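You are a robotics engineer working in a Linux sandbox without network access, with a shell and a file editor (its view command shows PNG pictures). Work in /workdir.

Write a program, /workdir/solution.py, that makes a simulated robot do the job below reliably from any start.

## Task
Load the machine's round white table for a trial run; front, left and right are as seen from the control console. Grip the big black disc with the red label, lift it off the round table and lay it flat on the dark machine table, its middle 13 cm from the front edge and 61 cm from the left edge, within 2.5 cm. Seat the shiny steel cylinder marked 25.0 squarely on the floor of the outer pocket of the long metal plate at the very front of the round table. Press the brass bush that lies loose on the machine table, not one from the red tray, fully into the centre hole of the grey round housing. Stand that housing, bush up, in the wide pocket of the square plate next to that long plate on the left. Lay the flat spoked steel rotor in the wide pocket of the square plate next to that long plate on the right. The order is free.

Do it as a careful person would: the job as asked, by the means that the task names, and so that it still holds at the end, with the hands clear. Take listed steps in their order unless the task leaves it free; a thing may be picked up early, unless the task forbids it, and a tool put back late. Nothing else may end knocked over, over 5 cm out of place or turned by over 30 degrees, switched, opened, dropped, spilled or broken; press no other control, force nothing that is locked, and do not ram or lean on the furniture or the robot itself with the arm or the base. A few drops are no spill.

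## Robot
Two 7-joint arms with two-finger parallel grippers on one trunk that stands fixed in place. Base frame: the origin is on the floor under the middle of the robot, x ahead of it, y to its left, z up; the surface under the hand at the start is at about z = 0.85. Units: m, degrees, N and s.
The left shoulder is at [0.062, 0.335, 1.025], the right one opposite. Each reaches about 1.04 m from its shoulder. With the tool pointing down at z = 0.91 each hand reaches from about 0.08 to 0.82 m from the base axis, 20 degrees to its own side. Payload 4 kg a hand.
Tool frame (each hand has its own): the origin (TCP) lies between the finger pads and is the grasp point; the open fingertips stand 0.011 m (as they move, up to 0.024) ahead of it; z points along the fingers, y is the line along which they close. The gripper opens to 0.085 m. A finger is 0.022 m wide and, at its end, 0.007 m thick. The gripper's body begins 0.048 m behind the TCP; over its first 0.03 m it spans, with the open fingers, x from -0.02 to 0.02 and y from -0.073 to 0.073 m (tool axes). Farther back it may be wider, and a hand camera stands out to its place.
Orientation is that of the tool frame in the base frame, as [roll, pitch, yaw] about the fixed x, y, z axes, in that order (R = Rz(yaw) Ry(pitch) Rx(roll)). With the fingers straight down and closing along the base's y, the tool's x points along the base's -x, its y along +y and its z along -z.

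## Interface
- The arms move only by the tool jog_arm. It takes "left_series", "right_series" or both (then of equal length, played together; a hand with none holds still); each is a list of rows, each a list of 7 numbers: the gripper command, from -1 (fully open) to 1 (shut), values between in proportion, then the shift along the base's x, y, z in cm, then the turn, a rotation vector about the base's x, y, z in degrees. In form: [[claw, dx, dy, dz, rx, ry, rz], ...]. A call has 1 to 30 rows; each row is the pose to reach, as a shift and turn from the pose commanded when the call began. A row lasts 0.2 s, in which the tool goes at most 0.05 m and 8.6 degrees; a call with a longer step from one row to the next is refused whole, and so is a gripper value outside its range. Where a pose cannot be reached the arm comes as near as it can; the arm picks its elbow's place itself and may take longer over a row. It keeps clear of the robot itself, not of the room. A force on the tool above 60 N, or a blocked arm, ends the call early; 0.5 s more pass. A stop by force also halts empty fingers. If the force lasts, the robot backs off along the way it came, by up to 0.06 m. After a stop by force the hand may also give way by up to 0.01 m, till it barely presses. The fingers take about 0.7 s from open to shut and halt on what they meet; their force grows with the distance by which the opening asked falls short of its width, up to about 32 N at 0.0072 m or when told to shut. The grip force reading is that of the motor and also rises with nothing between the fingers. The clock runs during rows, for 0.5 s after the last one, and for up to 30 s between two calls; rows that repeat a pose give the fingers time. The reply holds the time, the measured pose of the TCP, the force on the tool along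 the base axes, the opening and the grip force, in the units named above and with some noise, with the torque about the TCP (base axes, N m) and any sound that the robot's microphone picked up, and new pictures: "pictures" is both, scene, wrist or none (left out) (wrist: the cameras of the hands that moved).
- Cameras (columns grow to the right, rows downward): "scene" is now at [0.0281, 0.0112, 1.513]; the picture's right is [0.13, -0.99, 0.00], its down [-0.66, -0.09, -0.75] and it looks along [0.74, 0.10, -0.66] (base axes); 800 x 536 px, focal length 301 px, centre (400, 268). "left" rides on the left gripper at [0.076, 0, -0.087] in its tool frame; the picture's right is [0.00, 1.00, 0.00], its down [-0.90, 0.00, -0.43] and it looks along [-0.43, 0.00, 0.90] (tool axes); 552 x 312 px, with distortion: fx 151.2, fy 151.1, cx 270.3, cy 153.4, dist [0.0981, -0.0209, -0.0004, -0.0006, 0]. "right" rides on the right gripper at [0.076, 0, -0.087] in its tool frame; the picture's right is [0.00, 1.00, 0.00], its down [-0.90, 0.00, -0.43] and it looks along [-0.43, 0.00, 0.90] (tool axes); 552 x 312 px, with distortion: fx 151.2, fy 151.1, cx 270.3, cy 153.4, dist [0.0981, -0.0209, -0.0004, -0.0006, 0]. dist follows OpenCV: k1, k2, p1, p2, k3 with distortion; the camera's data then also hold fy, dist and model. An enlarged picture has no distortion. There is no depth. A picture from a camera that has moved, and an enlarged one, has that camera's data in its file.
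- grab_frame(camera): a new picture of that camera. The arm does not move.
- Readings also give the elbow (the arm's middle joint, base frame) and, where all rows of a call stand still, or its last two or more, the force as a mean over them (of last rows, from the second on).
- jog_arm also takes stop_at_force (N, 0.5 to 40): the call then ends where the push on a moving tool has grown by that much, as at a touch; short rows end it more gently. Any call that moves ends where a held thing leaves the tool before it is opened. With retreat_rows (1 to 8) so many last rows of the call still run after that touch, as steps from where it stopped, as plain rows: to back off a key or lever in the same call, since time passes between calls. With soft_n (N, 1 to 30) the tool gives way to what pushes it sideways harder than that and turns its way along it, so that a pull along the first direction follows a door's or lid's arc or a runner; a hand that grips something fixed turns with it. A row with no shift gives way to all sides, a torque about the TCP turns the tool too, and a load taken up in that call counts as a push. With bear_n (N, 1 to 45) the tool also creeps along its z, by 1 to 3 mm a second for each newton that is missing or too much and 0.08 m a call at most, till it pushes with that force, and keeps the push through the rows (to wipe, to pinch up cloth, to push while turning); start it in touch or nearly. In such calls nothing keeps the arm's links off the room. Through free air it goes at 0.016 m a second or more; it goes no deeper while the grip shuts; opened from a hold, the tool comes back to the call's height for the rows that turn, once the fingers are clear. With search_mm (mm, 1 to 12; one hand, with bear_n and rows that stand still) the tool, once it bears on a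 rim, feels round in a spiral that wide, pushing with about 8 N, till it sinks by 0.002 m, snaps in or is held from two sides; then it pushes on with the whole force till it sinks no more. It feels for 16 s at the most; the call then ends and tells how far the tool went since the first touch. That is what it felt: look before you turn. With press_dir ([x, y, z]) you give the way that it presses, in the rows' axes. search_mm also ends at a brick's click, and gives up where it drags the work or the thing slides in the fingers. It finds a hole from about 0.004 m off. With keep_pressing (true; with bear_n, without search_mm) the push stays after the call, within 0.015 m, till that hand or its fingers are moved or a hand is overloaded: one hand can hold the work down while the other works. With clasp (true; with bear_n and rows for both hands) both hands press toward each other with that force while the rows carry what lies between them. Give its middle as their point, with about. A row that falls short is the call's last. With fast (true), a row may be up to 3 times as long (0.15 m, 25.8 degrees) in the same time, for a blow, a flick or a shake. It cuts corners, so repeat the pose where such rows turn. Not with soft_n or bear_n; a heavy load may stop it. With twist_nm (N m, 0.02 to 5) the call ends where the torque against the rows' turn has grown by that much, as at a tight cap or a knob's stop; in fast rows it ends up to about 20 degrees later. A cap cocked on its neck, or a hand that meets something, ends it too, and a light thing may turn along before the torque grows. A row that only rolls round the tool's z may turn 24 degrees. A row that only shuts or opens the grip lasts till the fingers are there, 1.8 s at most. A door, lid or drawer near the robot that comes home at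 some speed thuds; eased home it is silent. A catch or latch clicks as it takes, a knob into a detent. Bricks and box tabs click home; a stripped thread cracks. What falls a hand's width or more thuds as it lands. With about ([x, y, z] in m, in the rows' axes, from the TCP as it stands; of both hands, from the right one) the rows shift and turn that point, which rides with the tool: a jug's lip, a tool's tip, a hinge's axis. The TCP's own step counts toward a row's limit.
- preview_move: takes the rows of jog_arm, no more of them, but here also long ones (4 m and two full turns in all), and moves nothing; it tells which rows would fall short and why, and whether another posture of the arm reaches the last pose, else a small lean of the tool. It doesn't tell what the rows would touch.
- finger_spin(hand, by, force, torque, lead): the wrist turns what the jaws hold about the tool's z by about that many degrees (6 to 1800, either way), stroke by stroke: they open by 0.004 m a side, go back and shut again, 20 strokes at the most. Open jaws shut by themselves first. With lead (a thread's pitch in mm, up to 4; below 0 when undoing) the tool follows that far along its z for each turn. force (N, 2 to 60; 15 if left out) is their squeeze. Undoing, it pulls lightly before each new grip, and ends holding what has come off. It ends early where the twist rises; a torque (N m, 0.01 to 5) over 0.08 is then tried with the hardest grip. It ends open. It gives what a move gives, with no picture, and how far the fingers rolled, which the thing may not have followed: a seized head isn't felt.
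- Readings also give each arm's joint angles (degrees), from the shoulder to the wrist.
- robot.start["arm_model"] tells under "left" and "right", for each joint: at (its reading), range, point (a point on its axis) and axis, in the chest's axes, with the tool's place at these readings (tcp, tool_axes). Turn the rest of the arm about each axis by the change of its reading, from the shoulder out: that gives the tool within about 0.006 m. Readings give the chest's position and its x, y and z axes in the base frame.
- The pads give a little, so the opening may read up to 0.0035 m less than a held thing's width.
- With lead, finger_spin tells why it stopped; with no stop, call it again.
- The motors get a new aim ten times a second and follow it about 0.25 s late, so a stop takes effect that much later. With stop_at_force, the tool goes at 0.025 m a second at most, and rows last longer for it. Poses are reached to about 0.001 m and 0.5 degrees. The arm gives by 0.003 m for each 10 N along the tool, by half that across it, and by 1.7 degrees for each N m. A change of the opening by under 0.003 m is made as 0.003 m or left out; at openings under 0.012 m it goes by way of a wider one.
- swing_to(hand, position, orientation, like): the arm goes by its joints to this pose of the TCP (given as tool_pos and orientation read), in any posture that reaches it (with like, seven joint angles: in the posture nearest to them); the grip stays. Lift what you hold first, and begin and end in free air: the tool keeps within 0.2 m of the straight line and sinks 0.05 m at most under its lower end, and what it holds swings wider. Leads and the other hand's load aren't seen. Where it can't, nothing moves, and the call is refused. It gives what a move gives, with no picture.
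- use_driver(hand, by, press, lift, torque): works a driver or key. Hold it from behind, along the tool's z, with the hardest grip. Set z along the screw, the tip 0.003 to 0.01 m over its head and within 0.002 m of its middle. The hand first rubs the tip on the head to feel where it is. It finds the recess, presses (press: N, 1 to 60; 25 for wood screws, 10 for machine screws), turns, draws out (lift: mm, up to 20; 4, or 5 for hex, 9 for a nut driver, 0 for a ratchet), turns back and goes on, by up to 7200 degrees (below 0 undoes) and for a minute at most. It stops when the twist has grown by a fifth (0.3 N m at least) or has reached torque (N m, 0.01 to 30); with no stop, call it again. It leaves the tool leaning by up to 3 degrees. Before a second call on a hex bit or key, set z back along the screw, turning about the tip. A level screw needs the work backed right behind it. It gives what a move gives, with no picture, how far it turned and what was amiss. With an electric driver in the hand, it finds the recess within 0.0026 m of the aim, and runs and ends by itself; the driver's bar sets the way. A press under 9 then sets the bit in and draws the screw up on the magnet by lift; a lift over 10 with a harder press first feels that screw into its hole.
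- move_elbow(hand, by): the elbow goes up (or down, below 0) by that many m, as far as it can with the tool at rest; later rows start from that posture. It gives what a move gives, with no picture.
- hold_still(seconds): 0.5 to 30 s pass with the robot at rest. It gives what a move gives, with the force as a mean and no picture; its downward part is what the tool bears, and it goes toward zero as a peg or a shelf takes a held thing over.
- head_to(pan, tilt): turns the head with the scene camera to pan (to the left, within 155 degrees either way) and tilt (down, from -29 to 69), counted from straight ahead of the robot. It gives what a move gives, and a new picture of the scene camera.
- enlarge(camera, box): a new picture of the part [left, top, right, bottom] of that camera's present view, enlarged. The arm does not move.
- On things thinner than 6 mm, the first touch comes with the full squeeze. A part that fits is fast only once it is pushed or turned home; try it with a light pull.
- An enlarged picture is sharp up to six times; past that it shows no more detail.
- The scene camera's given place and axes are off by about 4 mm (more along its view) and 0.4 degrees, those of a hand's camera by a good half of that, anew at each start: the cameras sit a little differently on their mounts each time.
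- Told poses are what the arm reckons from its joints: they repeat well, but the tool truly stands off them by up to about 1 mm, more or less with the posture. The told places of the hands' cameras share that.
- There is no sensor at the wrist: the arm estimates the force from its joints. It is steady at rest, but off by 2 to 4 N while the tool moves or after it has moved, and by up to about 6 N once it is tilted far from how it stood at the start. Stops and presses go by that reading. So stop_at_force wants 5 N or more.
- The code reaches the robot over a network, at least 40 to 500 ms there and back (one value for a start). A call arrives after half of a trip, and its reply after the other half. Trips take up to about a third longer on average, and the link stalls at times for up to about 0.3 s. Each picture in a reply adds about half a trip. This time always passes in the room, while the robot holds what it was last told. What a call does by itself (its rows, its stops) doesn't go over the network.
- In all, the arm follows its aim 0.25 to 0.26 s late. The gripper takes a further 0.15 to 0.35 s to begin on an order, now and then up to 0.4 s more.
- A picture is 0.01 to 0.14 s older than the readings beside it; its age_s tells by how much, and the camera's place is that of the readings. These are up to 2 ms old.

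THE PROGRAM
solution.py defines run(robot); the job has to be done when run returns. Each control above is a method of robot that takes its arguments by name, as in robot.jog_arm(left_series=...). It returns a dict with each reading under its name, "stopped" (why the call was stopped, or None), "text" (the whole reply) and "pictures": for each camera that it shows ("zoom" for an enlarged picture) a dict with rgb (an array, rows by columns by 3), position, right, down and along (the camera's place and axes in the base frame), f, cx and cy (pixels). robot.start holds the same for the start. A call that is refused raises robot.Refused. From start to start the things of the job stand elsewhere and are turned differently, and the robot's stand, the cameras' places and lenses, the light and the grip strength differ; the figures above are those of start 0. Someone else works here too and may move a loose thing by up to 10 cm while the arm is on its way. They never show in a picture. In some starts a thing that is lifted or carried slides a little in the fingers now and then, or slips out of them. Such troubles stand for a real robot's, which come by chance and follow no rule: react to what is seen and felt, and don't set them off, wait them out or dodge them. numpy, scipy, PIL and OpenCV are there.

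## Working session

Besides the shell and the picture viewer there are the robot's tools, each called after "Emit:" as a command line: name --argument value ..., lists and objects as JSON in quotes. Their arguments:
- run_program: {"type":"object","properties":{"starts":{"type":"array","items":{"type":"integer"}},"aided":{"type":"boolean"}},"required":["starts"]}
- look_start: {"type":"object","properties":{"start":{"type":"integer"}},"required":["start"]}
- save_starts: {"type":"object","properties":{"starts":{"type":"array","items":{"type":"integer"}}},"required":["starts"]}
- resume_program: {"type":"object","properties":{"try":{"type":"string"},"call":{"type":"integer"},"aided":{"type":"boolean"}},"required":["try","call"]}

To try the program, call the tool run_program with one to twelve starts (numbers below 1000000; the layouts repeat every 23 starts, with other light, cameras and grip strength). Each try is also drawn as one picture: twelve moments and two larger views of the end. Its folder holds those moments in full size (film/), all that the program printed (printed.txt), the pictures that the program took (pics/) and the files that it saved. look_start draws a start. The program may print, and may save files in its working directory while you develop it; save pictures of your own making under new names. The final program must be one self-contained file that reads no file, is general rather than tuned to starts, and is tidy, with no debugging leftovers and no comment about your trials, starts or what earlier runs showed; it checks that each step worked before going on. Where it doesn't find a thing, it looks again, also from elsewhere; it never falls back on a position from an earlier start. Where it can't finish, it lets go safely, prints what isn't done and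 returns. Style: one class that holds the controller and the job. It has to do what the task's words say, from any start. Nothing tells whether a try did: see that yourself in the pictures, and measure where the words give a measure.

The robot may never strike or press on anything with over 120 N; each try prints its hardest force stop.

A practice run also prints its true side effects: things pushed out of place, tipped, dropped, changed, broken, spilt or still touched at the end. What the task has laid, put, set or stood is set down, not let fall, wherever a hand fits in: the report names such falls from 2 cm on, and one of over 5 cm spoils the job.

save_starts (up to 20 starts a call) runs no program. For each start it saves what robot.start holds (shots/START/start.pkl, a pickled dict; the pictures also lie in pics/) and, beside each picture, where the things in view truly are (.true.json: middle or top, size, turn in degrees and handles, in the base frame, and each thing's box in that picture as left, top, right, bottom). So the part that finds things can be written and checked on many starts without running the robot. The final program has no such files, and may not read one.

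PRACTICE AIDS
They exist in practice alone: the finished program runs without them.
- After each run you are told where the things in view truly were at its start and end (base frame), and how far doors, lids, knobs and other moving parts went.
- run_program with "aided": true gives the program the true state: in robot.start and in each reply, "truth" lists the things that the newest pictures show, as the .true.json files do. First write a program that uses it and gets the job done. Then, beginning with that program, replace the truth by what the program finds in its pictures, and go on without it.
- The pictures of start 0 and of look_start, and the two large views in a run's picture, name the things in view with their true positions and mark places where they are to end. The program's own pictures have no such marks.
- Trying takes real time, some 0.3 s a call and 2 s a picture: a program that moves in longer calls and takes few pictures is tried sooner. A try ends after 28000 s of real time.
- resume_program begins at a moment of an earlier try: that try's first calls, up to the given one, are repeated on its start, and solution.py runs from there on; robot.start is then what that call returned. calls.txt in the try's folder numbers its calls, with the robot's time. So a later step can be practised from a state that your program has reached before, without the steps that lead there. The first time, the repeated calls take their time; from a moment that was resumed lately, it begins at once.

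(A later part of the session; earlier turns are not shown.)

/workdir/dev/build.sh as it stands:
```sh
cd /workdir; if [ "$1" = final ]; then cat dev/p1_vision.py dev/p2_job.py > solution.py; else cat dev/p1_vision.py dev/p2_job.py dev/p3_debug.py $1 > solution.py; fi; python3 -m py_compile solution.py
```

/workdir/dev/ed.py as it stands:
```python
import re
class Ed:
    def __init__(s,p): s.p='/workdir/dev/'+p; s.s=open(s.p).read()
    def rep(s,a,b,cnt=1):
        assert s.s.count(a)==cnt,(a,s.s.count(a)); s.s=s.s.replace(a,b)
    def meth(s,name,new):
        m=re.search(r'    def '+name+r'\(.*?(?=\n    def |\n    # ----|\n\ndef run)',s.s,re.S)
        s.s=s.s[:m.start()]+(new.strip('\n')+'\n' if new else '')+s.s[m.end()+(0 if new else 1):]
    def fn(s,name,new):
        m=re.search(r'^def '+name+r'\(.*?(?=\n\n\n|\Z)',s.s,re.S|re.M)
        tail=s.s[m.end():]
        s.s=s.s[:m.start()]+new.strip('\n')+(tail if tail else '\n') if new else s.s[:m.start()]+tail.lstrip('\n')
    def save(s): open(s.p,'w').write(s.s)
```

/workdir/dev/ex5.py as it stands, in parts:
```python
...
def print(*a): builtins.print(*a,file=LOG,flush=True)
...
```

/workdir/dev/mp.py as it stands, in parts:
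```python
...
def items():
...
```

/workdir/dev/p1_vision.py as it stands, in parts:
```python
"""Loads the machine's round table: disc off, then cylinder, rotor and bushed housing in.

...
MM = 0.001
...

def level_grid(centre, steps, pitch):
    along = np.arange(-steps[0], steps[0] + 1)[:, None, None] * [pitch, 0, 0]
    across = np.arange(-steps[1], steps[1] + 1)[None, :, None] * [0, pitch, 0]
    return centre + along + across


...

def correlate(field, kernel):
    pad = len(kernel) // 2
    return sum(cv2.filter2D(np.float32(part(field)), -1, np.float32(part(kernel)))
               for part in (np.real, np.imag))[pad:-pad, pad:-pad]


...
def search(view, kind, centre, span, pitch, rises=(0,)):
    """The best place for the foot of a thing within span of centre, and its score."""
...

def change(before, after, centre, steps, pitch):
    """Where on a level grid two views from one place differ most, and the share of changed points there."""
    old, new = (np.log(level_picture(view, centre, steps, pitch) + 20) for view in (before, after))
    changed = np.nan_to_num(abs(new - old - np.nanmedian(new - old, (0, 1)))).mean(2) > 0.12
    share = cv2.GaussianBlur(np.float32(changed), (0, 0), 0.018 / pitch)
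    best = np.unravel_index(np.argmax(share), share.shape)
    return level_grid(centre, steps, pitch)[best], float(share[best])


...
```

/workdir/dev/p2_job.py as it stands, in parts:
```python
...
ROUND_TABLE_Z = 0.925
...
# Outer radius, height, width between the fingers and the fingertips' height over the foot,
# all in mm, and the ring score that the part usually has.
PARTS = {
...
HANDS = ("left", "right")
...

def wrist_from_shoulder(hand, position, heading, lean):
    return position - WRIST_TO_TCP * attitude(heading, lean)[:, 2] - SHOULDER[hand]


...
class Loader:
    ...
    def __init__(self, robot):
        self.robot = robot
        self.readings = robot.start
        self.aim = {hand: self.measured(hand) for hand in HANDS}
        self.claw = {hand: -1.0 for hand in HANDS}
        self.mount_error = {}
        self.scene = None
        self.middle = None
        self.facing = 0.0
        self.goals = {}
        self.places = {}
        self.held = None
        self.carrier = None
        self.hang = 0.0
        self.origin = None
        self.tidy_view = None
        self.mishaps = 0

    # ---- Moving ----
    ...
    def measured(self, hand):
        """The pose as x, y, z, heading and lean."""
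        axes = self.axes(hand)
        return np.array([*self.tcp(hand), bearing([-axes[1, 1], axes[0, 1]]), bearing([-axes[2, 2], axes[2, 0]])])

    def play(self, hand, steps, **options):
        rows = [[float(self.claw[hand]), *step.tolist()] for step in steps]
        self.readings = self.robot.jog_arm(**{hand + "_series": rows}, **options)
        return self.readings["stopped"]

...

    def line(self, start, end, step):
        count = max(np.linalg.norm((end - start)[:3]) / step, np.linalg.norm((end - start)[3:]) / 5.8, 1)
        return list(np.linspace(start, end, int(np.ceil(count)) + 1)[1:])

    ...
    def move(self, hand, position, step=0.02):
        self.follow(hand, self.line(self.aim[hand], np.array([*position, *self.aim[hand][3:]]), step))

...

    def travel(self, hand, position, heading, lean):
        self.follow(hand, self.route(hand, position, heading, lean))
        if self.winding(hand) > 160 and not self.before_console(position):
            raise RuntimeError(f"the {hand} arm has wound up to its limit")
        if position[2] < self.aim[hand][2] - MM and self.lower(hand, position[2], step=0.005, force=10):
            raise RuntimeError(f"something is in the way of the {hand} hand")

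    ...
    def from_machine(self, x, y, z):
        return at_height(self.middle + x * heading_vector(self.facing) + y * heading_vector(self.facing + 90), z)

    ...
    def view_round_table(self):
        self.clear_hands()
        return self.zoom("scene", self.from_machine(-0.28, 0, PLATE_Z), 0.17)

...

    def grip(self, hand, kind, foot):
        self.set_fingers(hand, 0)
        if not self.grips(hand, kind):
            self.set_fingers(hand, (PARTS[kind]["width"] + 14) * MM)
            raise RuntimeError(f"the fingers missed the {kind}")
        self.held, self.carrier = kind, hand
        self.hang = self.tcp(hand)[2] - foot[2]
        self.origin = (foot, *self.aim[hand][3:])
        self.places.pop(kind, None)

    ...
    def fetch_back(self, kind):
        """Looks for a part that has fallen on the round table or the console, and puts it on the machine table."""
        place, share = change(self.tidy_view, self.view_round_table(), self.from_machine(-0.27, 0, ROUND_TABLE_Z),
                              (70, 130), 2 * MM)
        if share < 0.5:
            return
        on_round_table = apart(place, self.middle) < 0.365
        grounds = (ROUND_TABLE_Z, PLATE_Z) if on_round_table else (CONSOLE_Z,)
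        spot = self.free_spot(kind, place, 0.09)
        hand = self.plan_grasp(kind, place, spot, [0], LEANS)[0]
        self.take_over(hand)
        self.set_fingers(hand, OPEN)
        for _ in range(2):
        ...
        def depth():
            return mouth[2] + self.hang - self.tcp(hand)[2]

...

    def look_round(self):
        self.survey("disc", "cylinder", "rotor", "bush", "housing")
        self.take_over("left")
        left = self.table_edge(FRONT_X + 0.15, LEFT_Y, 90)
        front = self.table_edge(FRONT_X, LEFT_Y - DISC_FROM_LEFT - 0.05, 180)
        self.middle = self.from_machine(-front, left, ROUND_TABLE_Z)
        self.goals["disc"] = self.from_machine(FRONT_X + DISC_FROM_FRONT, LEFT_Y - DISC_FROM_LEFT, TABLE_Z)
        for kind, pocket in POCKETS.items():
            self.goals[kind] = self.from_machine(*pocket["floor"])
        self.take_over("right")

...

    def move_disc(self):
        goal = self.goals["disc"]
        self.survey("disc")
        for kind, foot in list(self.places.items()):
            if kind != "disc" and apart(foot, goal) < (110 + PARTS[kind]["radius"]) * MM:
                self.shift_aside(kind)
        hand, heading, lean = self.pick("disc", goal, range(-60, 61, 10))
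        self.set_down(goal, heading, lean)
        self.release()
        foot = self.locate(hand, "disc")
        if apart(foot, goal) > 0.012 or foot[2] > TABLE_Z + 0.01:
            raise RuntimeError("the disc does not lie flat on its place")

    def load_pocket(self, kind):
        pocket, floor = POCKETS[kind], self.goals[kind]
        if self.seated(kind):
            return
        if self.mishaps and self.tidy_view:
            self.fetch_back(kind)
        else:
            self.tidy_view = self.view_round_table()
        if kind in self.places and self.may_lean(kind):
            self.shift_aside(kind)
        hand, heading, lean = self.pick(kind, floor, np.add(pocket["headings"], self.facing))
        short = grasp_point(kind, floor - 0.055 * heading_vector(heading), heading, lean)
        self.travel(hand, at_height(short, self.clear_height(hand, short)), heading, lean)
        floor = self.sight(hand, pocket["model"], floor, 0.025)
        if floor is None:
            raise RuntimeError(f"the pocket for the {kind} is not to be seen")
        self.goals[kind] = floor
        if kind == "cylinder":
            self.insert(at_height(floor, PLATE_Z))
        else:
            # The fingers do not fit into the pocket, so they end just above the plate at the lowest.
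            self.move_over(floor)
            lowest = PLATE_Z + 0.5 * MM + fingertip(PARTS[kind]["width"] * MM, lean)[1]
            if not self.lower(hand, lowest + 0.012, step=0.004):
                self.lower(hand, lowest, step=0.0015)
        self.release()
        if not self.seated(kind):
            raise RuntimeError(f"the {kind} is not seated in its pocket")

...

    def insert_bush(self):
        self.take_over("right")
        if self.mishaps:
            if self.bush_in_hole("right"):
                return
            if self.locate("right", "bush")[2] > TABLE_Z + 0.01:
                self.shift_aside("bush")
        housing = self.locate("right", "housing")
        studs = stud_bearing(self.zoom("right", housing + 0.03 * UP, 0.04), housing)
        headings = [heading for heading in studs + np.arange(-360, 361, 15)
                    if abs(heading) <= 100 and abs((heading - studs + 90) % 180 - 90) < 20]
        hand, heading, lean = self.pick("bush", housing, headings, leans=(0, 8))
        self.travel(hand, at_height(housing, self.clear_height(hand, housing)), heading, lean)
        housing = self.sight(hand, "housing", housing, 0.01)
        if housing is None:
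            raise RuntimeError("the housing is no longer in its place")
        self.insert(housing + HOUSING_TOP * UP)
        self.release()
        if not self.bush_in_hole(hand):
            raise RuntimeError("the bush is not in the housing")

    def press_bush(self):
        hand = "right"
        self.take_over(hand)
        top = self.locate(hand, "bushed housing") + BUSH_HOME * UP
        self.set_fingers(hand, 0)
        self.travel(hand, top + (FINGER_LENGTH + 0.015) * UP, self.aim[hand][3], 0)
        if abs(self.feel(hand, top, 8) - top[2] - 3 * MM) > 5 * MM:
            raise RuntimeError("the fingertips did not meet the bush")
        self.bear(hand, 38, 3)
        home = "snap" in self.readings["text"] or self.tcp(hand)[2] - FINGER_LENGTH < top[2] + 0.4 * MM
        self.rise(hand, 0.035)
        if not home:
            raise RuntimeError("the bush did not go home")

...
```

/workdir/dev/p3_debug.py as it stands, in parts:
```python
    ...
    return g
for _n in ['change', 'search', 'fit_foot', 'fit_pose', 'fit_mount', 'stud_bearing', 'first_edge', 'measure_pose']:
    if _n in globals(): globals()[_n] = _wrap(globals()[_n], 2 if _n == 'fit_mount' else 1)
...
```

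Emit:
run_program --starts '[116,117,118,119,120,121,122,135]' --aided true

```text
start 116: the program ran to its end; ended at 485 s after 210 calls; force stops 0; side effects: none; picture: runs/028_start116/film.png
truly, at the start (base frame, m): disc middle [0.68, -0.135, 0.967], turned -90.0 degrees; machine table front top [0.298, -0.14, 0.85], turned -90.0 degrees; setting master middle [0.198, -0.056, 0.862], turned 171.0 degrees; first housing nest top [0.632, -0.1, 0.93], turned 180.0 degrees; tall housing middle [0.213, -0.144, 0.865], turned -41.0 degrees; sixth wide nest top [0.66, 0.038, 0.929], turned 150.0 degrees; rotor middle [0.356, -0.471, 0.856], turned 37.0 degrees; first wide nest top [0.66, -0.239, 0.929], turned -150.0 degrees; index button middle [0.506, -0.3, 0.911], slid to -0.0 (shut 0.0, open 0.005); ram button middle [0.506, -0.355, 0.911], slid to -0.0 (shut 0.0, open 0.005); brass bush middle [0.35, -0.24, 0.856], turned -90.0 degrees; gauge button middle [0.506, -0.41, 0.911], slid to -0.0 (shut 0.0, open 0.005); cycle button middle [0.506, -0.465, 0.911], slid to -0.0 (shut 0.0, open 0.005); reset button middle [0.506, -0.52, 0.911], slid to -0.0 (shut 0.0, open 0.005); emergency stop middle [0.506, -0.585, 0.932], slid to 0.0 (shut 0.0, open 0.008)
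truly, at the end (base frame, m): disc middle [0.299, 0.16, 0.878], turned -90.0 degrees; machine table front top [0.298, -0.14, 0.85], turned -90.0 degrees; setting master middle [0.632, -0.1, 0.942], turned 172.0 degrees; first housing nest top [0.632, -0.1, 0.93], turned 180.0 degrees; tall housing middle [0.661, 0.038, 0.944], turned 36.0 degrees; sixth wide nest top [0.66, 0.038, 0.929], turned 150.0 degrees; rotor middle [0.661, -0.239, 0.935], turned 64.0 degrees; first wide nest top [0.66, -0.239, 0.929], turned -150.0 degrees; emergency stop middle [0.506, -0.585, 0.932], slid to 0.0 (shut 0.0, open 0.008); lamp switch middle [0.506, -0.66, 0.916], turned to 90.0 degrees (shut 0.0, open 90.0); reset button middle [0.506, -0.52, 0.911], slid to -0.0 (shut 0.0, open 0.005); housing middle [0.485, 0.584, 0.867], turned -6.0 degrees; cycle button middle [0.506, -0.465, 0.911], slid to -0.0 (shut 0.0, open 0.005); housing middle [0.485, 0.645, 0.867], turned -43.0 degrees; brass bush middle [0.468, 0.499, 0.86], turned -90.0 degrees; housing middle [0.485, 0.706, 0.867], turned -80.0 degrees
truly, parts that move: index button slides from 0 (shut) to 5 (open) mm: -0 at the start, -0 to -0 on the way, -0 at the end; ram button slides from 0 (shut) to 5 (open) mm: -0 at the start, -0 to -0 on the way, -0 at the end; gauge button slides from 0 (shut) to 5 (open) mm: -0 at the start, -0 to -0 on the way, -0 at the end; cycle button slides from 0 (shut) to 5 (open) mm: -0 at the start, -0 to -0 on the way, -0 at the end; reset button slides from 0 (shut) to 5 (open) mm: -0 at the start, -0 to -0 on the way, -0 at the end; emergency stop slides from 0 (shut) to 8 (open) mm: 0 at the start, 0 to 0 on the way, 0 at the end; lamp switch turns from 0 (shut) to 90 (open) degrees: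 90 at the start, 90 to 90 on the way, 90 at the end; near box flap turns from 0 (shut) to 175 (open) degrees: 158.1 at the start, 158.1 to 158.1 on the way, 158.1 at the end

start 117: the program ran to its end; ended at 479 s after 209 calls; force stops 0; side effects: none; picture: runs/028_start117/film.png
truly, at the start (base frame, m): disc middle [0.73, -0.135, 0.967], turned -90.0 degrees; machine table front top [0.348, -0.14, 0.85], turned -90.0 degrees; setting master middle [0.456, -0.153, 0.862], turned -38.0 degrees; first housing nest top [0.682, -0.1, 0.93], turned 180.0 degrees; tall housing middle [0.365, -0.161, 0.865], turned -49.0 degrees; sixth wide nest top [0.71, 0.038, 0.929], turned 150.0 degrees; rotor middle [0.441, -0.475, 0.856], turned -138.0 degrees; first wide nest top [0.71, -0.239, 0.929], turned -150.0 degrees; brass bush middle [0.4, -0.24, 0.856], turned -90.0 degrees; index button middle [0.556, -0.3, 0.911], slid to -0.0 (shut 0.0, open 0.005); ram button middle [0.556, -0.355, 0.911], slid to -0.0 (shut 0.0, open 0.005); gauge button middle [0.556, -0.41, 0.911], slid to -0.0 (shut 0.0, open 0.005); cycle button middle [0.556, -0.465, 0.911], slid to -0.0 (shut 0.0, open 0.005); reset button middle [0.556, -0.52, 0.911], slid to -0.0 (shut 0.0, open 0.005); emergency stop middle [0.556, -0.585, 0.932], slid to 0.0 (shut 0.0, open 0.008)
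truly, at the end (base frame, m): disc middle [0.352, 0.16, 0.878], turned -90.0 degrees; machine table front top [0.348, -0.14, 0.85], turned -90.0 degrees; setting master middle [0.682, -0.1, 0.942], turned -40.0 degrees; first housing nest top [0.682, -0.1, 0.93], turned 180.0 degrees; tall housing middle [0.71, 0.038, 0.944], turned -51.0 degrees; sixth wide nest top [0.71, 0.038, 0.929], turned 150.0 degrees; rotor middle [0.711, -0.24, 0.935], turned -109.0 degrees; first wide nest top [0.71, -0.239, 0.929], turned -150.0 degrees; emergency stop middle [0.556, -0.585, 0.932], slid to 0.0 (shut 0.0, open 0.008); lamp switch middle [0.556, -0.66, 0.916], turned to 90.0 degrees (shut 0.0, open 90.0); reset button middle [0.556, -0.52, 0.911], slid to -0.0 (shut 0.0, open 0.005); housing middle [0.535, 0.584, 0.867], turned -6.0 degrees; housing middle [0.535, 0.645, 0.867], turned -43.0 degrees; cycle button middle [0.556, -0.465, 0.911], slid to -0.0 (shut 0.0, open 0.005); brass bush middle [0.518, 0.499, 0.86], turned -90.0 degrees; housing middle [0.535, 0.706, 0.867], turned -80.0 degrees
truly, parts that move: index button slides from 0 (shut) to 5 (open) mm: -0 at the start, -0 to -0 on the way, -0 at the end; ram button slides from 0 (shut) to 5 (open) mm: -0 at the start, -0 to -0 on the way, -0 at the end; gauge button slides from 0 (shut) to 5 (open) mm: -0 at the start, -0 to -0 on the way, -0 at the end; cycle button slides from 0 (shut) to 5 (open) mm: -0 at the start, -0 to -0 on the way, -0 at the end; reset button slides from 0 (shut) to 5 (open) mm: -0 at the start, -0 to -0 on the way, -0 at the end; emergency stop slides from 0 (shut) to 8 (open) mm: 0 at the start, 0 to 0 on the way, 0 at the end; lamp switch turns from 0 (shut) to 90 (open) degrees: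 90 at the start, 90 to 90 on the way, 90 at the end; near box flap turns from 0 (shut) to 175 (open) degrees: 158.1 at the start, 158.1 to 158.1 on the way, 158.1 at the end

start 118: the program ran to its end; ended at 576 s after 245 calls; force stops 0; side effects: none; picture: runs/028_start118/film.png
truly, at the start (base frame, m): disc middle [0.78, -0.135, 0.967], turned -90.0 degrees; machine table front top [0.398, -0.14, 0.85], turned -90.0 degrees; setting master middle [0.36, -0.088, 0.862], turned -55.0 degrees; first housing nest top [0.732, -0.1, 0.93], turned 180.0 degrees; tall housing middle [0.349, -0.18, 0.865], turned 65.0 degrees; sixth wide nest top [0.76, 0.038, 0.929], turned 150.0 degrees; rotor middle [0.506, -0.405, 0.856], turned 162.0 degrees; first wide nest top [0.76, -0.239, 0.929], turned -150.0 degrees; brass bush middle [0.45, -0.24, 0.856], turned -90.0 degrees; index button middle [0.606, -0.3, 0.911], slid to -0.0 (shut 0.0, open 0.005); brass bush middle [0.568, 0.431, 0.86], turned -90.0 degrees
truly, at the end (base frame, m): disc middle [0.402, 0.158, 0.878], turned -89.0 degrees; machine table front top [0.398, -0.14, 0.85], turned -90.0 degrees; setting master middle [0.732, -0.1, 0.942], turned -56.0 degrees; first housing nest top [0.732, -0.1, 0.93], turned 180.0 degrees; tall housing middle [0.76, 0.037, 0.944], turned 64.0 degrees; sixth wide nest top [0.76, 0.038, 0.929], turned 150.0 degrees; rotor middle [0.76, -0.238, 0.935], turned -167.0 degrees; first wide nest top [0.76, -0.239, 0.929], turned -150.0 degrees; emergency stop middle [0.606, -0.585, 0.932], slid to 0.0 (shut 0.0, open 0.008); lamp switch middle [0.606, -0.66, 0.916], turned to 90.0 degrees (shut 0.0, open 90.0); reset button middle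 [0.606, -0.52, 0.911], slid to -0.0 (shut 0.0, open 0.005); housing middle [0.585, 0.584, 0.867], turned -6.0 degrees; housing middle [0.585, 0.645, 0.867], turned -43.0 degrees; brass bush middle [0.568, 0.499, 0.86], turned -90.0 degrees; cycle button middle [0.606, -0.465, 0.911], slid to -0.0 (shut 0.0, open 0.005); housing middle [0.585, 0.706, 0.867], turned -80.0 degrees
truly, parts that move: index button slides from 0 (shut) to 5 (open) mm: -0 at the start, -0 to -0 on the way, -0 at the end; emergency stop slides from 0 (shut) to 8 (open) mm: 0 at the start, 0 to 0 on the way, 0 at the end; lamp switch turns from 0 (shut) to 90 (open) degrees: 90 at the start, 90 to 90 on the way, 90 at the end; reset button slides from 0 (shut) to 5 (open) mm: -0 at the start, -0 to -0 on the way, -0 at the end; cycle button slides from 0 (shut) to 5 (open) mm: -0 at the start, -0 to -0 on the way, -0 at the end; ram button slides from 0 (shut) to 5 (open) mm: -0 at the start, -0 to -0 on the way, -0 at the end; gauge button slides from 0 (shut) to 5 (open) mm: -0 at the start, -0 to -0 on the way, -0 at the end; near box flap turns from 0 (shut) to 175 (open) degrees: 158.1 at the start, 158.1 to 158.1 on the way, 158.1 at the end

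start 119: the program ran to its end; ended at 514 s after 276 calls; force stops 0; side effects: none; picture: runs/028_start119/film.png
truly, at the start (base frame, m): disc middle [0.68, -0.135, 0.967], turned -90.0 degrees; machine table front top [0.298, -0.14, 0.85], turned -90.0 degrees; setting master middle [0.395, -0.356, 0.862], turned 166.0 degrees; first housing nest top [0.632, -0.1, 0.93], turned 180.0 degrees; tall housing middle [0.371, -0.13, 0.865], turned 46.0 degrees; sixth wide nest top [0.66, 0.039, 0.929], turned 150.0 degrees; rotor middle [0.403, -0.531, 0.856], turned -141.0 degrees; first wide nest top [0.66, -0.238, 0.929], turned -150.0 degrees; brass bush middle [0.35, -0.24, 0.856], turned -90.0 degrees; index button middle [0.506, -0.3, 0.911], slid to -0.0 (shut 0.0, open 0.005); ram button middle [0.506, -0.355, 0.911], slid to -0.0 (shut 0.0, open 0.005); housing middle [0.766, 0.132, 0.943], turned -52.0 degrees; gauge button middle [0.506, -0.41, 0.911], slid to -0.0 (shut 0.0, open 0.005)
truly, at the end (base frame, m): disc middle [0.302, 0.161, 0.878], turned -90.0 degrees; machine table front top [0.298, -0.14, 0.85], turned -90.0 degrees; setting master middle [0.632, -0.1, 0.942], turned 152.0 degrees; first housing nest top [0.632, -0.1, 0.93], turned 180.0 degrees; tall housing middle [0.66, 0.038, 0.944], turned 89.0 degrees; sixth wide nest top [0.66, 0.039, 0.929], turned 150.0 degrees; rotor middle [0.659, -0.239, 0.935], turned -113.0 degrees; first wide nest top [0.66, -0.238, 0.929], turned -150.0 degrees; emergency stop middle [0.506, -0.585, 0.932], slid to 0.0 (shut 0.0, open 0.008); lamp switch middle [0.506, -0.66, 0.916], turned to 90.0 degrees (shut 0.0, open 90.0); reset button middle [0.506, -0.52,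 0.911], slid to -0.0 (shut 0.0, open 0.005); housing middle [0.485, 0.584, 0.867], turned -6.0 degrees; housing middle [0.485, 0.645, 0.867], turned -43.0 degrees; cycle button middle [0.506, -0.465, 0.911], slid to -0.0 (shut 0.0, open 0.005); brass bush middle [0.468, 0.499, 0.86], turned -90.0 degrees; housing middle [0.485, 0.706, 0.867], turned -80.0 degrees
truly, parts that move: index button slides from 0 (shut) to 5 (open) mm: -0 at the start, -0 to -0 on the way, -0 at the end; ram button slides from 0 (shut) to 5 (open) mm: -0 at the start, -0 to -0 on the way, -0 at the end; gauge button slides from 0 (shut) to 5 (open) mm: -0 at the start, -0 to -0 on the way, -0 at the end; emergency stop slides from 0 (shut) to 8 (open) mm: 0 at the start, 0 to 0 on the way, 0 at the end; lamp switch turns from 0 (shut) to 90 (open) degrees: 90 at the start, 90 to 90 on the way, 90 at the end; reset button slides from 0 (shut) to 5 (open) mm: -0 at the start, -0 to -0 on the way, -0 at the end; cycle button slides from 0 (shut) to 5 (open) mm: -0 at the start, -0 to -0 on the way, -0 at the end; near box flap turns from 0 (shut) to 175 (open) degrees: 158.1 at the start, 158.1 to 158.1 on the way, 158.1 at the end
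While trying to put the bushed housing into its pocket: the bushed housing slipped out of the fingers.
While trying to put the cylinder into its pocket: the cylinder slipped out of the fingers.
While trying to put the cylinder into its pocket: the cylinder slipped out of the fingers.

start 120: the program ran to its end; ended at 468 s after 234 calls; force stops 0; side effects: none; picture: runs/028_start120/film.png
truly, at the start (base frame, m): disc middle [0.68, -0.135, 0.967], turned -90.0 degrees; machine table front top [0.298, -0.14, 0.85], turned -90.0 degrees; setting master middle [0.309, 0.011, 0.862], turned 145.0 degrees; first housing nest top [0.632, -0.1, 0.93], turned 180.0 degrees; tall housing middle [0.254, -0.166, 0.865], turned -133.0 degrees; sixth wide nest top [0.66, 0.038, 0.929], turned 150.0 degrees; rotor middle [0.204, -0.553, 0.856], turned 143.0 degrees; first wide nest top [0.66, -0.239, 0.929], turned -150.0 degrees; index button middle [0.506, -0.3, 0.911], slid to -0.0 (shut 0.0, open 0.005); ram button middle [0.506, -0.355, 0.911], slid to -0.0 (shut 0.0, open 0.005); gauge button middle [0.506, -0.41, 0.911], slid to -0.0 (shut 0.0, open 0.005); brass bush middle [0.35, -0.24, 0.856], turned -90.0 degrees; cycle button middle [0.506, -0.465, 0.911], slid to -0.0 (shut 0.0, open 0.005); reset button middle [0.506, -0.52, 0.911], slid to -0.0 (shut 0.0, open 0.005); housing middle [0.766, 0.132, 0.943], turned -52.0 degrees; emergency stop middle [0.506, -0.585, 0.932], slid to 0.0 (shut 0.0, open 0.008)
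truly, at the end (base frame, m): disc middle [0.297, 0.16, 0.878], turned -90.0 degrees; machine table front top [0.298, -0.14, 0.85], turned -90.0 degrees; setting master middle [0.632, -0.1, 0.942], turned 144.0 degrees; first housing nest top [0.632, -0.1, 0.93], turned 180.0 degrees; tall housing middle [0.66, 0.039, 0.944], turned -67.0 degrees; sixth wide nest top [0.66, 0.038, 0.929], turned 150.0 degrees; rotor middle [0.662, -0.238, 0.935], turned 174.0 degrees; first wide nest top [0.66, -0.239, 0.929], turned -150.0 degrees; emergency stop middle [0.506, -0.585, 0.932], slid to 0.0 (shut 0.0, open 0.008); lamp switch middle [0.506, -0.66, 0.916], turned to 90.0 degrees (shut 0.0, open 90.0); reset button middle [0.506, -0.52, 0.911], slid to -0.0 (shut 0.0, open 0.005); housing middle [0.485, 0.584, 0.867], turned -6.0 degrees; cycle button middle [0.506, -0.465, 0.911], slid to -0.0 (shut 0.0, open 0.005); housing middle [0.485, 0.645, 0.867], turned -43.0 degrees; brass bush middle [0.468, 0.499, 0.86], turned -90.0 degrees; housing middle [0.485, 0.706, 0.867], turned -80.0 degrees
truly, parts that move: index button slides from 0 (shut) to 5 (open) mm: -0 at the start, -0 to -0 on the way, -0 at the end; ram button slides from 0 (shut) to 5 (open) mm: -0 at the start, -0 to -0 on the way, -0 at the end; gauge button slides from 0 (shut) to 5 (open) mm: -0 at the start, -0 to -0 on the way, -0 at the end; cycle button slides from 0 (shut) to 5 (open) mm: -0 at the start, -0 to -0 on the way, -0 at the end; reset button slides from 0 (shut) to 5 (open) mm: -0 at the start, -0 to -0 on the way, -0 at the end; emergency stop slides from 0 (shut) to 8 (open) mm: 0 at the start, 0 to 0 on the way, 0 at the end; lamp switch turns from 0 (shut) to 90 (open) degrees: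 90 at the start, 90 to 90 on the way, 90 at the end; near box flap turns from 0 (shut) to 175 (open) degrees: 158.1 at the start, 158.1 to 158.1 on the way, 158.1 at the end
While trying to put the bushed housing into its pocket: the bushed housing slipped out of the fingers.

start 121: the program ran to its end; ended at 596 s after 266 calls; force stops 0; side effects: none; picture: runs/028_start121/film.png
truly, at the start (base frame, m): disc middle [0.73, -0.085, 0.967], turned -90.0 degrees; machine table front top [0.348, -0.09, 0.85], turned -90.0 degrees; setting master middle [0.257, -0.2, 0.862], turned -101.0 degrees; first housing nest top [0.682, -0.05, 0.93], turned 180.0 degrees; tall housing middle [0.432, -0.047, 0.865], turned -114.0 degrees; sixth wide nest top [0.71, 0.088, 0.929], turned 150.0 degrees; rotor middle [0.455, -0.438, 0.856], turned 152.0 degrees; first wide nest top [0.71, -0.189, 0.929], turned -150.0 degrees; index button middle [0.556, -0.25, 0.911], slid to -0.0 (shut 0.0, open 0.005); ram button middle [0.556, -0.305, 0.911], slid to -0.0 (shut 0.0, open 0.005); brass bush middle [0.4, -0.19, 0.856], turned -90.0 degrees; gauge button middle [0.556, -0.36, 0.911], slid to -0.0 (shut 0.0, open 0.005); cycle button middle [0.556, -0.415, 0.911], slid to -0.0 (shut 0.0, open 0.005); reset button middle [0.556, -0.47, 0.911], slid to -0.0 (shut 0.0, open 0.005); emergency stop middle [0.556, -0.535, 0.932], slid to 0.0 (shut 0.0, open 0.008)
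truly, at the end (base frame, m): disc middle [0.351, 0.21, 0.878], turned -91.0 degrees; machine table front top [0.348, -0.09, 0.85], turned -90.0 degrees; setting master middle [0.682, -0.05, 0.942], turned -96.0 degrees; first housing nest top [0.682, -0.05, 0.93], turned 180.0 degrees; tall housing middle [0.709, 0.089, 0.944], turned -115.0 degrees; sixth wide nest top [0.71, 0.088, 0.929], turned 150.0 degrees; rotor middle [0.71, -0.189, 0.935], turned 176.0 degrees; first wide nest top [0.71, -0.189, 0.929], turned -150.0 degrees; emergency stop middle [0.556, -0.535, 0.932], slid to 0.0 (shut 0.0, open 0.008); lamp switch middle [0.556, -0.61, 0.916], turned to 90.0 degrees (shut 0.0, open 90.0); brass bush middle [0.518, 0.549, 0.86], turned -90.0 degrees; housing middle [0.535, 0.634, 0.867], turned -6.0 degrees; reset button middle [0.556, -0.47, 0.911], slid to -0.0 (shut 0.0, open 0.005); brass bush middle [0.518, 0.515, 0.86], turned -90.0 degrees; housing middle [0.535, 0.695, 0.867], turned -43.0 degrees; brass bush middle [0.518, 0.481, 0.86], turned -90.0 degrees
truly, parts that move: index button slides from 0 (shut) to 5 (open) mm: -0 at the start, -0 to -0 on the way, -0 at the end; ram button slides from 0 (shut) to 5 (open) mm: -0 at the start, -0 to -0 on the way, -0 at the end; gauge button slides from 0 (shut) to 5 (open) mm: -0 at the start, -0 to -0 on the way, -0 at the end; cycle button slides from 0 (shut) to 5 (open) mm: -0 at the start, -0 to -0 on the way, -0 at the end; reset button slides from 0 (shut) to 5 (open) mm: -0 at the start, -0 to -0 on the way, -0 at the end; emergency stop slides from 0 (shut) to 8 (open) mm: 0 at the start, 0 to 0 on the way, 0 at the end; lamp switch turns from 0 (shut) to 90 (open) degrees: 90 at the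 start, 90 to 90 on the way, 90 at the end; near box flap turns from 0 (shut) to 175 (open) degrees: 158.1 at the start, 158.1 to 158.1 on the way, 158.1 at the end
While trying to put the rotor into its pocket: the rotor slipped out of the fingers.

start 122: the program ran to its end; ended at 473 s after 249 calls; force stops 0; side effects: none; picture: runs/028_start122/film.png
truly, at the start (base frame, m): disc middle [0.73, -0.035, 0.967], turned -90.0 degrees; machine table front top [0.348, -0.04, 0.85], turned -90.0 degrees; setting master middle [0.4, 0.094, 0.862], turned 151.0 degrees; first housing nest top [0.682, 0.0, 0.93], turned 180.0 degrees; tall housing middle [0.291, -0.012, 0.865], turned -104.0 degrees; sixth wide nest top [0.71, 0.138, 0.929], turned 150.0 degrees; rotor middle [0.323, -0.162, 0.856], turned 78.0 degrees; first wide nest top [0.71, -0.139, 0.929], turned -150.0 degrees; brass bush middle [0.4, -0.14, 0.856], turned -90.0 degrees; index button middle [0.556, -0.2, 0.911], slid to -0.0 (shut 0.0, open 0.005); ram button middle [0.556, -0.255, 0.911], slid to -0.0 (shut 0.0, open 0.005); gauge button middle [0.556, -0.31, 0.911], slid to -0.0 (shut 0.0, open 0.005); cycle button middle [0.556, -0.365, 0.911], slid to -0.0 (shut 0.0, open 0.005)
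truly, at the end (base frame, m): disc middle [0.349, 0.26, 0.878], turned -93.0 degrees; machine table front top [0.348, -0.04, 0.85], turned -90.0 degrees; setting master middle [0.682, 0.0, 0.942], turned -152.0 degrees; first housing nest top [0.682, 0.0, 0.93], turned 180.0 degrees; tall housing middle [0.709, 0.139, 0.944], turned -109.0 degrees; sixth wide nest top [0.71, 0.138, 0.929], turned 150.0 degrees; rotor middle [0.71, -0.138, 0.935], turned 108.0 degrees; first wide nest top [0.71, -0.139, 0.929], turned -150.0 degrees; lamp switch middle [0.556, -0.56, 0.916], turned to 90.0 degrees (shut 0.0, open 90.0); emergency stop middle [0.556, -0.485, 0.932], slid to 0.0 (shut 0.0, open 0.008); brass bush middle [0.518, 0.599, 0.86], turned -90.0 degrees; brass bush middle [0.518, 0.565, 0.86], turned -90.0 degrees; brass bush middle [0.518, 0.531, 0.86], turned -90.0 degrees; housing middle [0.535, 0.684, 0.867], turned -6.0 degrees; brass bush middle [0.558, 0.599, 0.86], turned -90.0 degrees; brass bush middle [0.558, 0.565, 0.86], turned -90.0 degrees
truly, parts that move: index button slides from 0 (shut) to 5 (open) mm: -0 at the start, -0 to -0 on the way, -0 at the end; ram button slides from 0 (shut) to 5 (open) mm: -0 at the start, -0 to -0 on the way, -0 at the end; gauge button slides from 0 (shut) to 5 (open) mm: -0 at the start, -0 to -0 on the way, -0 at the end; cycle button slides from 0 (shut) to 5 (open) mm: -0 at the start, -0 to -0 on the way, -0 at the end; lamp switch turns from 0 (shut) to 90 (open) degrees: 90 at the start, 90 to 90 on the way, 90 at the end; emergency stop slides from 0 (shut) to 8 (open) mm: 0 at the start, 0 to 0 on the way, 0 at the end; reset button slides from 0 (shut) to 5 (open) mm: -0 at the start, -0 to -0 on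 the way, -0 at the end; near box flap turns from 0 (shut) to 175 (open) degrees: 158.1 at the start, 158.1 to 158.1 on the way, 158.1 at the end
While trying to put the rotor into its pocket: the rotor slipped out of the fingers.
While trying to put the rotor into its pocket: the rotor slipped out of the fingers.

start 135: the program ran to its end; ended at 590 s after 254 calls; force stops 0; side effects: none; picture: runs/028_start135/film.png
truly, at the start (base frame, m): disc middle [0.73, -0.085, 0.967], turned -90.0 degrees; machine table front top [0.348, -0.09, 0.85], turned -90.0 degrees; setting master middle [0.323, -0.209, 0.862], turned -26.0 degrees; first housing nest top [0.682, -0.05, 0.93], turned 180.0 degrees; tall housing middle [0.282, -0.113, 0.865], turned -173.0 degrees; sixth wide nest top [0.71, 0.088, 0.929], turned 150.0 degrees; rotor middle [0.382, -0.117, 0.856], turned -3.0 degrees; first wide nest top [0.71, -0.189, 0.929], turned -150.0 degrees; brass bush middle [0.4, -0.19, 0.856], turned -90.0 degrees; index button middle [0.556, -0.25, 0.911], slid to -0.0 (shut 0.0, open 0.005); ram button middle [0.556, -0.305, 0.911], slid to -0.0 (shut 0.0, open 0.005); gauge button middle [0.556, -0.36, 0.911], slid to -0.0 (shut 0.0, open 0.005); cycle button middle [0.556, -0.415, 0.911], slid to -0.0 (shut 0.0, open 0.005)
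truly, at the end (base frame, m): disc middle [0.351, 0.209, 0.878], turned -90.0 degrees; machine table front top [0.348, -0.09, 0.85], turned -90.0 degrees; setting master middle [0.682, -0.05, 0.942], turned -27.0 degrees; first housing nest top [0.682, -0.05, 0.93], turned 180.0 degrees; tall housing middle [0.71, 0.089, 0.944], turned 179.0 degrees; sixth wide nest top [0.71, 0.088, 0.929], turned 150.0 degrees; rotor middle [0.711, -0.188, 0.935], turned 27.0 degrees; first wide nest top [0.71, -0.189, 0.929], turned -150.0 degrees; emergency stop middle [0.556, -0.535, 0.932], slid to 0.0 (shut 0.0, open 0.008); lamp switch middle [0.556, -0.61, 0.916], turned to 90.0 degrees (shut 0.0, open 90.0); brass bush middle [0.518, 0.549, 0.86], turned -90.0 degrees; housing middle [0.535, 0.634, 0.867], turned -6.0 degrees; reset button middle [0.556, -0.47, 0.911], slid to -0.0 (shut 0.0, open 0.005); brass bush middle [0.518, 0.515, 0.86], turned -90.0 degrees; housing middle [0.535, 0.695, 0.867], turned -43.0 degrees; brass bush middle [0.518, 0.481, 0.86], turned -90.0 degrees
truly, parts that move: index button slides from 0 (shut) to 5 (open) mm: -0 at the start, -0 to -0 on the way, -0 at the end; ram button slides from 0 (shut) to 5 (open) mm: -0 at the start, -0 to -0 on the way, -0 at the end; gauge button slides from 0 (shut) to 5 (open) mm: -0 at the start, -0 to -0 on the way, -0 at the end; cycle button slides from 0 (shut) to 5 (open) mm: -0 at the start, -0 to -0 on the way, -0 at the end; emergency stop slides from 0 (shut) to 8 (open) mm: 0 at the start, 0 to 0 on the way, 0 at the end; lamp switch turns from 0 (shut) to 90 (open) degrees: 90 at the start, 90 to 90 on the way, 90 at the end; reset button slides from 0 (shut) to 5 (open) mm: -0 at the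 start, -0 to -0 on the way, -0 at the end; near box flap turns from 0 (shut) to 175 (open) degrees: 158.1 at the start, 158.1 to 158.1 on the way, 158.1 at the end
While trying to put the bush into the housing: the bush does not go in.
```

```bash
cd /workdir && for d in runs/028*; do echo -n "$d snap=$(grep -c snap $d/log.txt) "; grep "TRUE brass" $d/log.txt | tail -1 | sed 's/ \+/ /g' | tr '\n' ' '; grep "TRUE tall" $d/log.txt | tail -1| sed 's/ \+/ /g'; done; L=runs/028_start135/log.txt; n=$(grep -n "does not go in" $L | head -1 | cut -d: -f1); sed -n "$((n-42)),$((n+1))p" $L | grep -v "enlarge\|> sight\|= fit_foot\|= search" | sed 's/ \+/ /g; s/J ([^)]*)//' | cut -c1-260
```

```text
runs/028_start116 snap=1  TRUE brass bush [0.661, 0.038, 0.952] 0 [0.945, 0.958]  TRUE tall housing [0.661, 0.038, 0.944] 0 [0.929, 0.959]
runs/028_start117 snap=1  TRUE brass bush [0.71, 0.038, 0.952] 0 [0.945, 0.958]  TRUE tall housing [0.71, 0.038, 0.944] 0 [0.929, 0.959]
runs/028_start118 snap=1  TRUE brass bush [0.76, 0.037, 0.952] 0 [0.945, 0.958]  TRUE tall housing [0.76, 0.037, 0.944] 0 [0.929, 0.959]
runs/028_start119 snap=1  TRUE brass bush [0.66, 0.038, 0.952] 0 [0.945, 0.958]  TRUE tall housing [0.66, 0.038, 0.944] 0 [0.929, 0.959]
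runs/028_start120 snap=1  TRUE brass bush [0.66, 0.039, 0.952] 0 [0.945, 0.958]  TRUE tall housing [0.66, 0.039, 0.944] 0 [0.929, 0.959]
runs/028_start121 snap=1  TRUE brass bush [0.709, 0.089, 0.952] 0 [0.945, 0.958]  TRUE tall housing [0.709, 0.089, 0.944] 0 [0.929, 0.959]
runs/028_start122 snap=1  TRUE brass bush [0.709, 0.139, 0.952] 0 [0.945, 0.958]  TRUE tall housing [0.709, 0.139, 0.944] 0 [0.929, 0.959]
runs/028_start135 snap=1  TRUE brass bush [0.71, 0.089, 0.952] 0 [0.945, 0.958]  TRUE tall housing [0.71, 0.089, 0.944] 0 [0.929, 0.959]
 = locate right bush -> [399.5 -189.2 850.0]
 > plan_grasp bush [399.5 -189.2 850.0] [281.7 -112.2 850.0]
 = plan_grasp bush [399.5 -189.2 850.0] [281.7 -112.2 850.0] -> (right,0,0,6)
 #50 jog_a r 125.2 [354.5 -213.1 921.9] (179.8,-17.9,21.5) F (-0.3,0.2,1) w 35.2  
 #51 jog_a r 127.7 [399.9 -189.6 921.4] (-180,0.2,0.1) F (-1,1.1,1.6) w 35.2  
 #52 jog_a r 129.6 [399.7 -189.3 897.4] (179.9,0.2,0.1) F (0.9,-0.5,0.9) w 35.2  {'stop_at_force': 10} 
 = sight right bush [399.5 -189.2 850.0] -> [399.5 -189.3 850.0]
 #54 jog_a r 133.1 [399.7 -188.9 879.0] (179.9,0.2,0.1) F (-0.4,0.6,1.7) w 35.2  {'stop_at_force': 8} 
 #55 jog_a r 135.3 [399.7 -188.8 879.3] (-180,0.2,0.1) F (-0.3,0.7,2) w 20.8  
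 TRUE brass bush [0.4, -0.189, 0.857] 1 [0.85, 0.863]
 #56 jog_a r 137.2 [399.5 -189.2 891.5] (-180,0.2,0.1) F (-0.4,-0.7,0.6) w 20.8  
 TRUE brass bush [0.4, -0.189, 0.869] 1 [0.862, 0.875]
 = pick bush [281.7 -112.2 850.0] (-9,6,21) -> (right,6,0)
 #57 jog_a r 140.8 [281.4 -112.6 922.5] (-180,0,5.7) F (-0.2,-1,0.4) w 20.8  
 TRUE brass bush [0.282, -0.113, 0.9] 1 [0.893, 0.906]
 = sight right housing [281.7 -112.2 850.0] -> [281.8 -112.3 850.0]
 > insert [281.8 -112.3 872.5]
 > move_over [281.8 -112.3 872.5]
 = sight right bush [281.4 -112.6 893.2] -> [281.1 -112.0 893.2]
 #60 jog_a r 143.5 [282.6 -112.9 922.4] (-180,0,5.7) F (-0.5,-0.4,0.8) w 20.8  
 TRUE brass bush [0.283, -0.113, 0.9] 1 [0.893, 0.906]
 #61 jog_a r 145.4 [282.5 -112.7 910.0] (-180,0,5.7) F (0,0,1.5) w 20.8  {'stop_at_force': 8} 
 TRUE brass bush [0.283, -0.113, 0.887] 1 [0.88, 0.894]
 #62 jog_a r 149.4 [282.0 -113.1 900.1] (180,0,6.2) F (-0.7,-0.5,3) w 20.8  {'stop_at_force': 8} stopped in row 15 (right hand): the force on the tool changed by as much as was asked; the commanded pose now lies on the row's line, as far along as the tool got
 TRUE brass bush [0.282, -0.113, 0.877] 1 [0.871, 0.884]
 #63 jog_a r 151.7 [282.1 -113.1 899.9] (180,0,6.1) F (-1.6,-1.9,10) w 20.8  {'bear_n': 9} 
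 TRUE brass bush [0.282, -0.113, 0.877] 1 [0.87, 0.884]
 #64 jog_a r 168.8 [278.4 -113.1 899.8] (179.8,-0.3,5) F (0.2,-2.5,10.2) w 20.8  {'bear_n': 12, 'search_mm': 3} 
 TRUE tall housing [0.279, -0.113, 0.865] 0 [0.85, 0.88]
 TRUE brass bush [0.279, -0.113, 0.877] 1 [0.87, 0.884]
 !! insert RuntimeError('the bush does not go in')
 !! insert_bush RuntimeError('the bush does not go in')
```

```bash
cd /workdir && python3 - <<'E'
import glob,re,os
for d in sorted(glob.glob('/workdir/runs/02[4-8]*')):
    L=open(d+'/log.txt').read().split('\n'); on=0; out=[]
    for i,l in enumerate(L):
        if '> insert_bush' in l: on=1
        if '> press_bush' in l: break
        m=re.search(r'= sight right bush \[.*? ([\d.]+)\]',l)
        if m: gz=float(m[1]); hang=z-gz
        m=re.search(r'#(\d+) jog_a (\w) [\d.]+ \[.*? ([\d.]+)\]',l)
        if m:
            z=float(m[3])
            if on==2 and ('stopped' in l or 'bear_n' in l): out.append(('S' if 'search' in l else 'b' if 'bear' in l else '')+'%.1f'%(872.5+hang-z))
        if on and '> insert [' in l: on=2
        if on==2 and ('> release' in l or '!! insert' in l): on=1; out.append('|')
    print(d[-3:],' '.join(out),end='   ')
E
```

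```text
100 2.1 b2.6 S5.3 |   101 1.5 b2.6 S4.6 |   102 0.8 b1.0 S5.5 |   103 0.4 b0.5 S5.4 |   104 1.7 b2.2 S5.4 |   105 2.2 b2.3 S5.6 |   106 1.7 b2.3 S5.0 |   107 0.4 b0.6 S5.6 |   108 2.0 b2.5 S5.3 |   109 1.9 b2.4 S5.0 |   110 0.7 b2.5 S5.1 |   111 0.6 b0.7 S5.1 |   100 0.5 b0.6 S5.3 |   103 1.6 b1.7 S3.1 |   108 1.2 b1.4 S5.5 |   110 0.7 b0.9 S5.4 |   100 1.9 b2.4 S5.3 |   103 1.4 b2.6 S4.9 |   108 0.5 b0.6 S5.5 |   110 1.3 b2.8 S5.4 |   112 0.2 b0.3 S5.0 |   113 1.2 b2.2 S5.4 |   114 0.5 b0.6 S4.8 |   115 0.5 b0.6 S5.2 |   116 1.4 b1.7 S5.1 |   117 1.6 b1.8 S5.2 |   118 2.2 b2.4 S5.6 |   119 2.0 b2.6 S5.4 |   120 1.9 b2.2 S5.6 |   121 1.6 b1.9 S5.1 |   122 0.7 b0.9 S5.3 |   135 1.7 b1.9 S2.0 | 1.8 b2.0 S4.9 |   
```

```bash
cd /workdir/dev && python3 - <<'E'
from ed import Ed
e=Ed('p1_vision.py')
e.rep("def change(before,","def greatest_change(before,")
e.rep('''def level_grid(centre, steps, pitch):
''','''def level_grid(centre, steps, pitch):
    """Points on a level plane, so many steps to each side of centre along x and y."""
''')
e.rep('''def correlate(field, kernel):
''','''def correlate(field, kernel):
    """How well a pattern of edge directions matches a field of them, wherever it fits in whole."""
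''')
e.rep("Loads the machine's round table: disc off, then cylinder, rotor and bushed housing in.","Loads the machine's round table: bush into housing, disc off, then cylinder, rotor and housing in.")
e.save()
e=Ed('p2_job.py')
e.rep('''        place, share = change(self.tidy_view, self.view_round_table(), self.from_machine(-0.27, 0, ROUND_TABLE_Z),
                              (70, 130), 2 * MM)
''','''        place, share = greatest_change(self.tidy_view, self.view_round_table(),
                                       self.from_machine(-0.27, 0, ROUND_TABLE_Z), (70, 130), 2 * MM)
''')
e.rep("# all in mm, and the ring score that the part usually has.","# all in mm, and the part's ring score in a clear view.")
for sig,doc in {
 "    def play(self, hand, steps, **options):\n":"Sends rows to one arm, keeping its grip, and returns why it stopped, or None.",
 "    def line(self, start, end, step):\n":"Poses from start to end, each within one row's shift and turn of the last.",
 "    def travel(self, hand, position, heading, lean):\n":"Goes to a pose, feeling its way where that lies lower than the things around it.",
 "    def grip(self, hand, kind, foot):\n":"Shuts the fingers and checks by their opening that they hold the part.",
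 "    def look_round(self):\n":"Finds the parts, calibrates both hand cameras and works out where everything is to go.",
 "    def move_disc(self):\n":"Clears the disc's place, lays the disc there and checks how it lies.",
 "    def load_pocket(self, kind):\n":"Takes a part to its pocket, lowers it in and checks that it sits there.",
 "    def insert_bush(self):\n":"Stands the bush in the housing's hole, with the fingers clear of the housing's two studs.",
 "    def press_bush(self):\n":"Presses the bush home with the shut fingertips, and checks that by sound or by depth.",
}.items(): e.rep(sig,sig+'        """'+doc+'"""\n')
e.rep('''        self.aim = {hand: self.measured(hand) for hand in HANDS}
        self.claw = {hand: -1.0 for hand in HANDS}
        self.mount_error = {}
        self.scene = None
        self.middle = None
        self.facing = 0.0
        self.goals = {}
        self.places = {}
        self.held = None
        self.carrier = None
        self.hang = 0.0
        self.origin = None
        self.tidy_view = None
        self.mishaps = 0
''','''        self.aim = {hand: self.measured(hand) for hand in HANDS}
        self.claw = {hand: -1.0 for hand in HANDS}
        self.mount_error = {}  # of each hand camera, once it is calibrated
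        self.scene = None  # the scene camera's present view
        self.middle = None  # of the round table
        self.facing = 0.0  # from the console toward the back of the machine
        self.goals = {}  # where the foot of each part is to end
        self.places = {}  # where it was last seen or left
        self.held = None
        self.carrier = None
        self.hang = 0.0  # how far below the TCP the held part's foot is
        self.origin = None  # where and how it was picked up
        self.tidy_view = None  # the round table before a part is carried to it
        self.mishaps = 0  # in the present step
''')
e.save()
E
sed -i "s/\['change', /['greatest_change', /" p3_debug.py; sed -i 's/= change/= greatest_change/' fb.py; cd /workdir; sh dev/build.sh final; awk 'length>120{print FILENAME": "FNR}' solution.py; python3 - <<'E'
import ast,re
s=open('/workdir/solution.py').read(); t=ast.parse(s)
names=set()
for n in ast.walk(t):
    if isinstance(n,ast.FunctionDef): names.add(n.name)
for n in t.body:
    if isinstance(n,ast.Assign): names|={x.id for tg in n.targets for x in ast.walk(tg) if isinstance(x,ast.Name)}
print([n for n in names if len(re.findall(r'\b'+n+r'\b',s))<2])
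for f in ast.walk(t):
    if isinstance(f,ast.FunctionDef):
        st={x.id for x in ast.walk(f) if isinstance(x,ast.Name) and isinstance(x.ctx,ast.Store)}|{a.arg for a in f.args.args}
        ld={x.id for x in ast.walk(f) if isinstance(x,ast.Name) and isinstance(x.ctx,ast.Load)}
        if st-ld-{'_'}: print(f.name,st-ld-{'_'})
        if st&{n.name for n in t.body if isinstance(n,ast.FunctionDef)}: print('shadow',f.name,st&{n.name for n in t.body if isinstance(n,ast.FunctionDef)})
E
wc -l solution.py
```

```text
['__init__', 'run']
line {'self'}
1277 solution.py
```

```bash
cd /workdir/dev && python3 - <<'E'
from ed import Ed
e=Ed('p2_job.py')
e.meth('line','')
e.s=e.s.replace('self.line(','line(')
e.rep('''def wrist_from_shoulder(''','''def line(start, end, step):
    """Poses from start to end, each within one row's shift and turn of the last."""
    count = max(np.linalg.norm((end - start)[:3]) / step, np.linalg.norm((end - start)[3:]) / 5.8, 1)
    return list(np.linspace(start, end, int(np.ceil(count)) + 1)[1:])


def wrist_from_shoulder(''')
e.save()
E
cd /workdir; sh dev/build.sh final; grep -n "line(" solution.py | grep -v skyline | cut -c1-130; grep -c "_log\|truth" solution.py; cp solution.py dev/final_v1.py
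```

```text
394:def line(start, end, step):
514:        self.follow(hand, line(self.aim[hand], np.array([*position, *self.aim[hand][3:]]), step))
519:        if self.jog(hand, line(self.aim[hand], end, step) + [end], free=True):
526:        stopped = self.jog(hand, line(self.aim[hand], end, step), stop_at_force=force)
549:        route = [stops[0]] + [pose for a, b in zip(stops, stops[1:]) for pose in line(a, b, 0.9 * step)]
562:            poses += line(poses[-1], np.array([*at_height(pose, z), *pose[3:]]), step)
0
```

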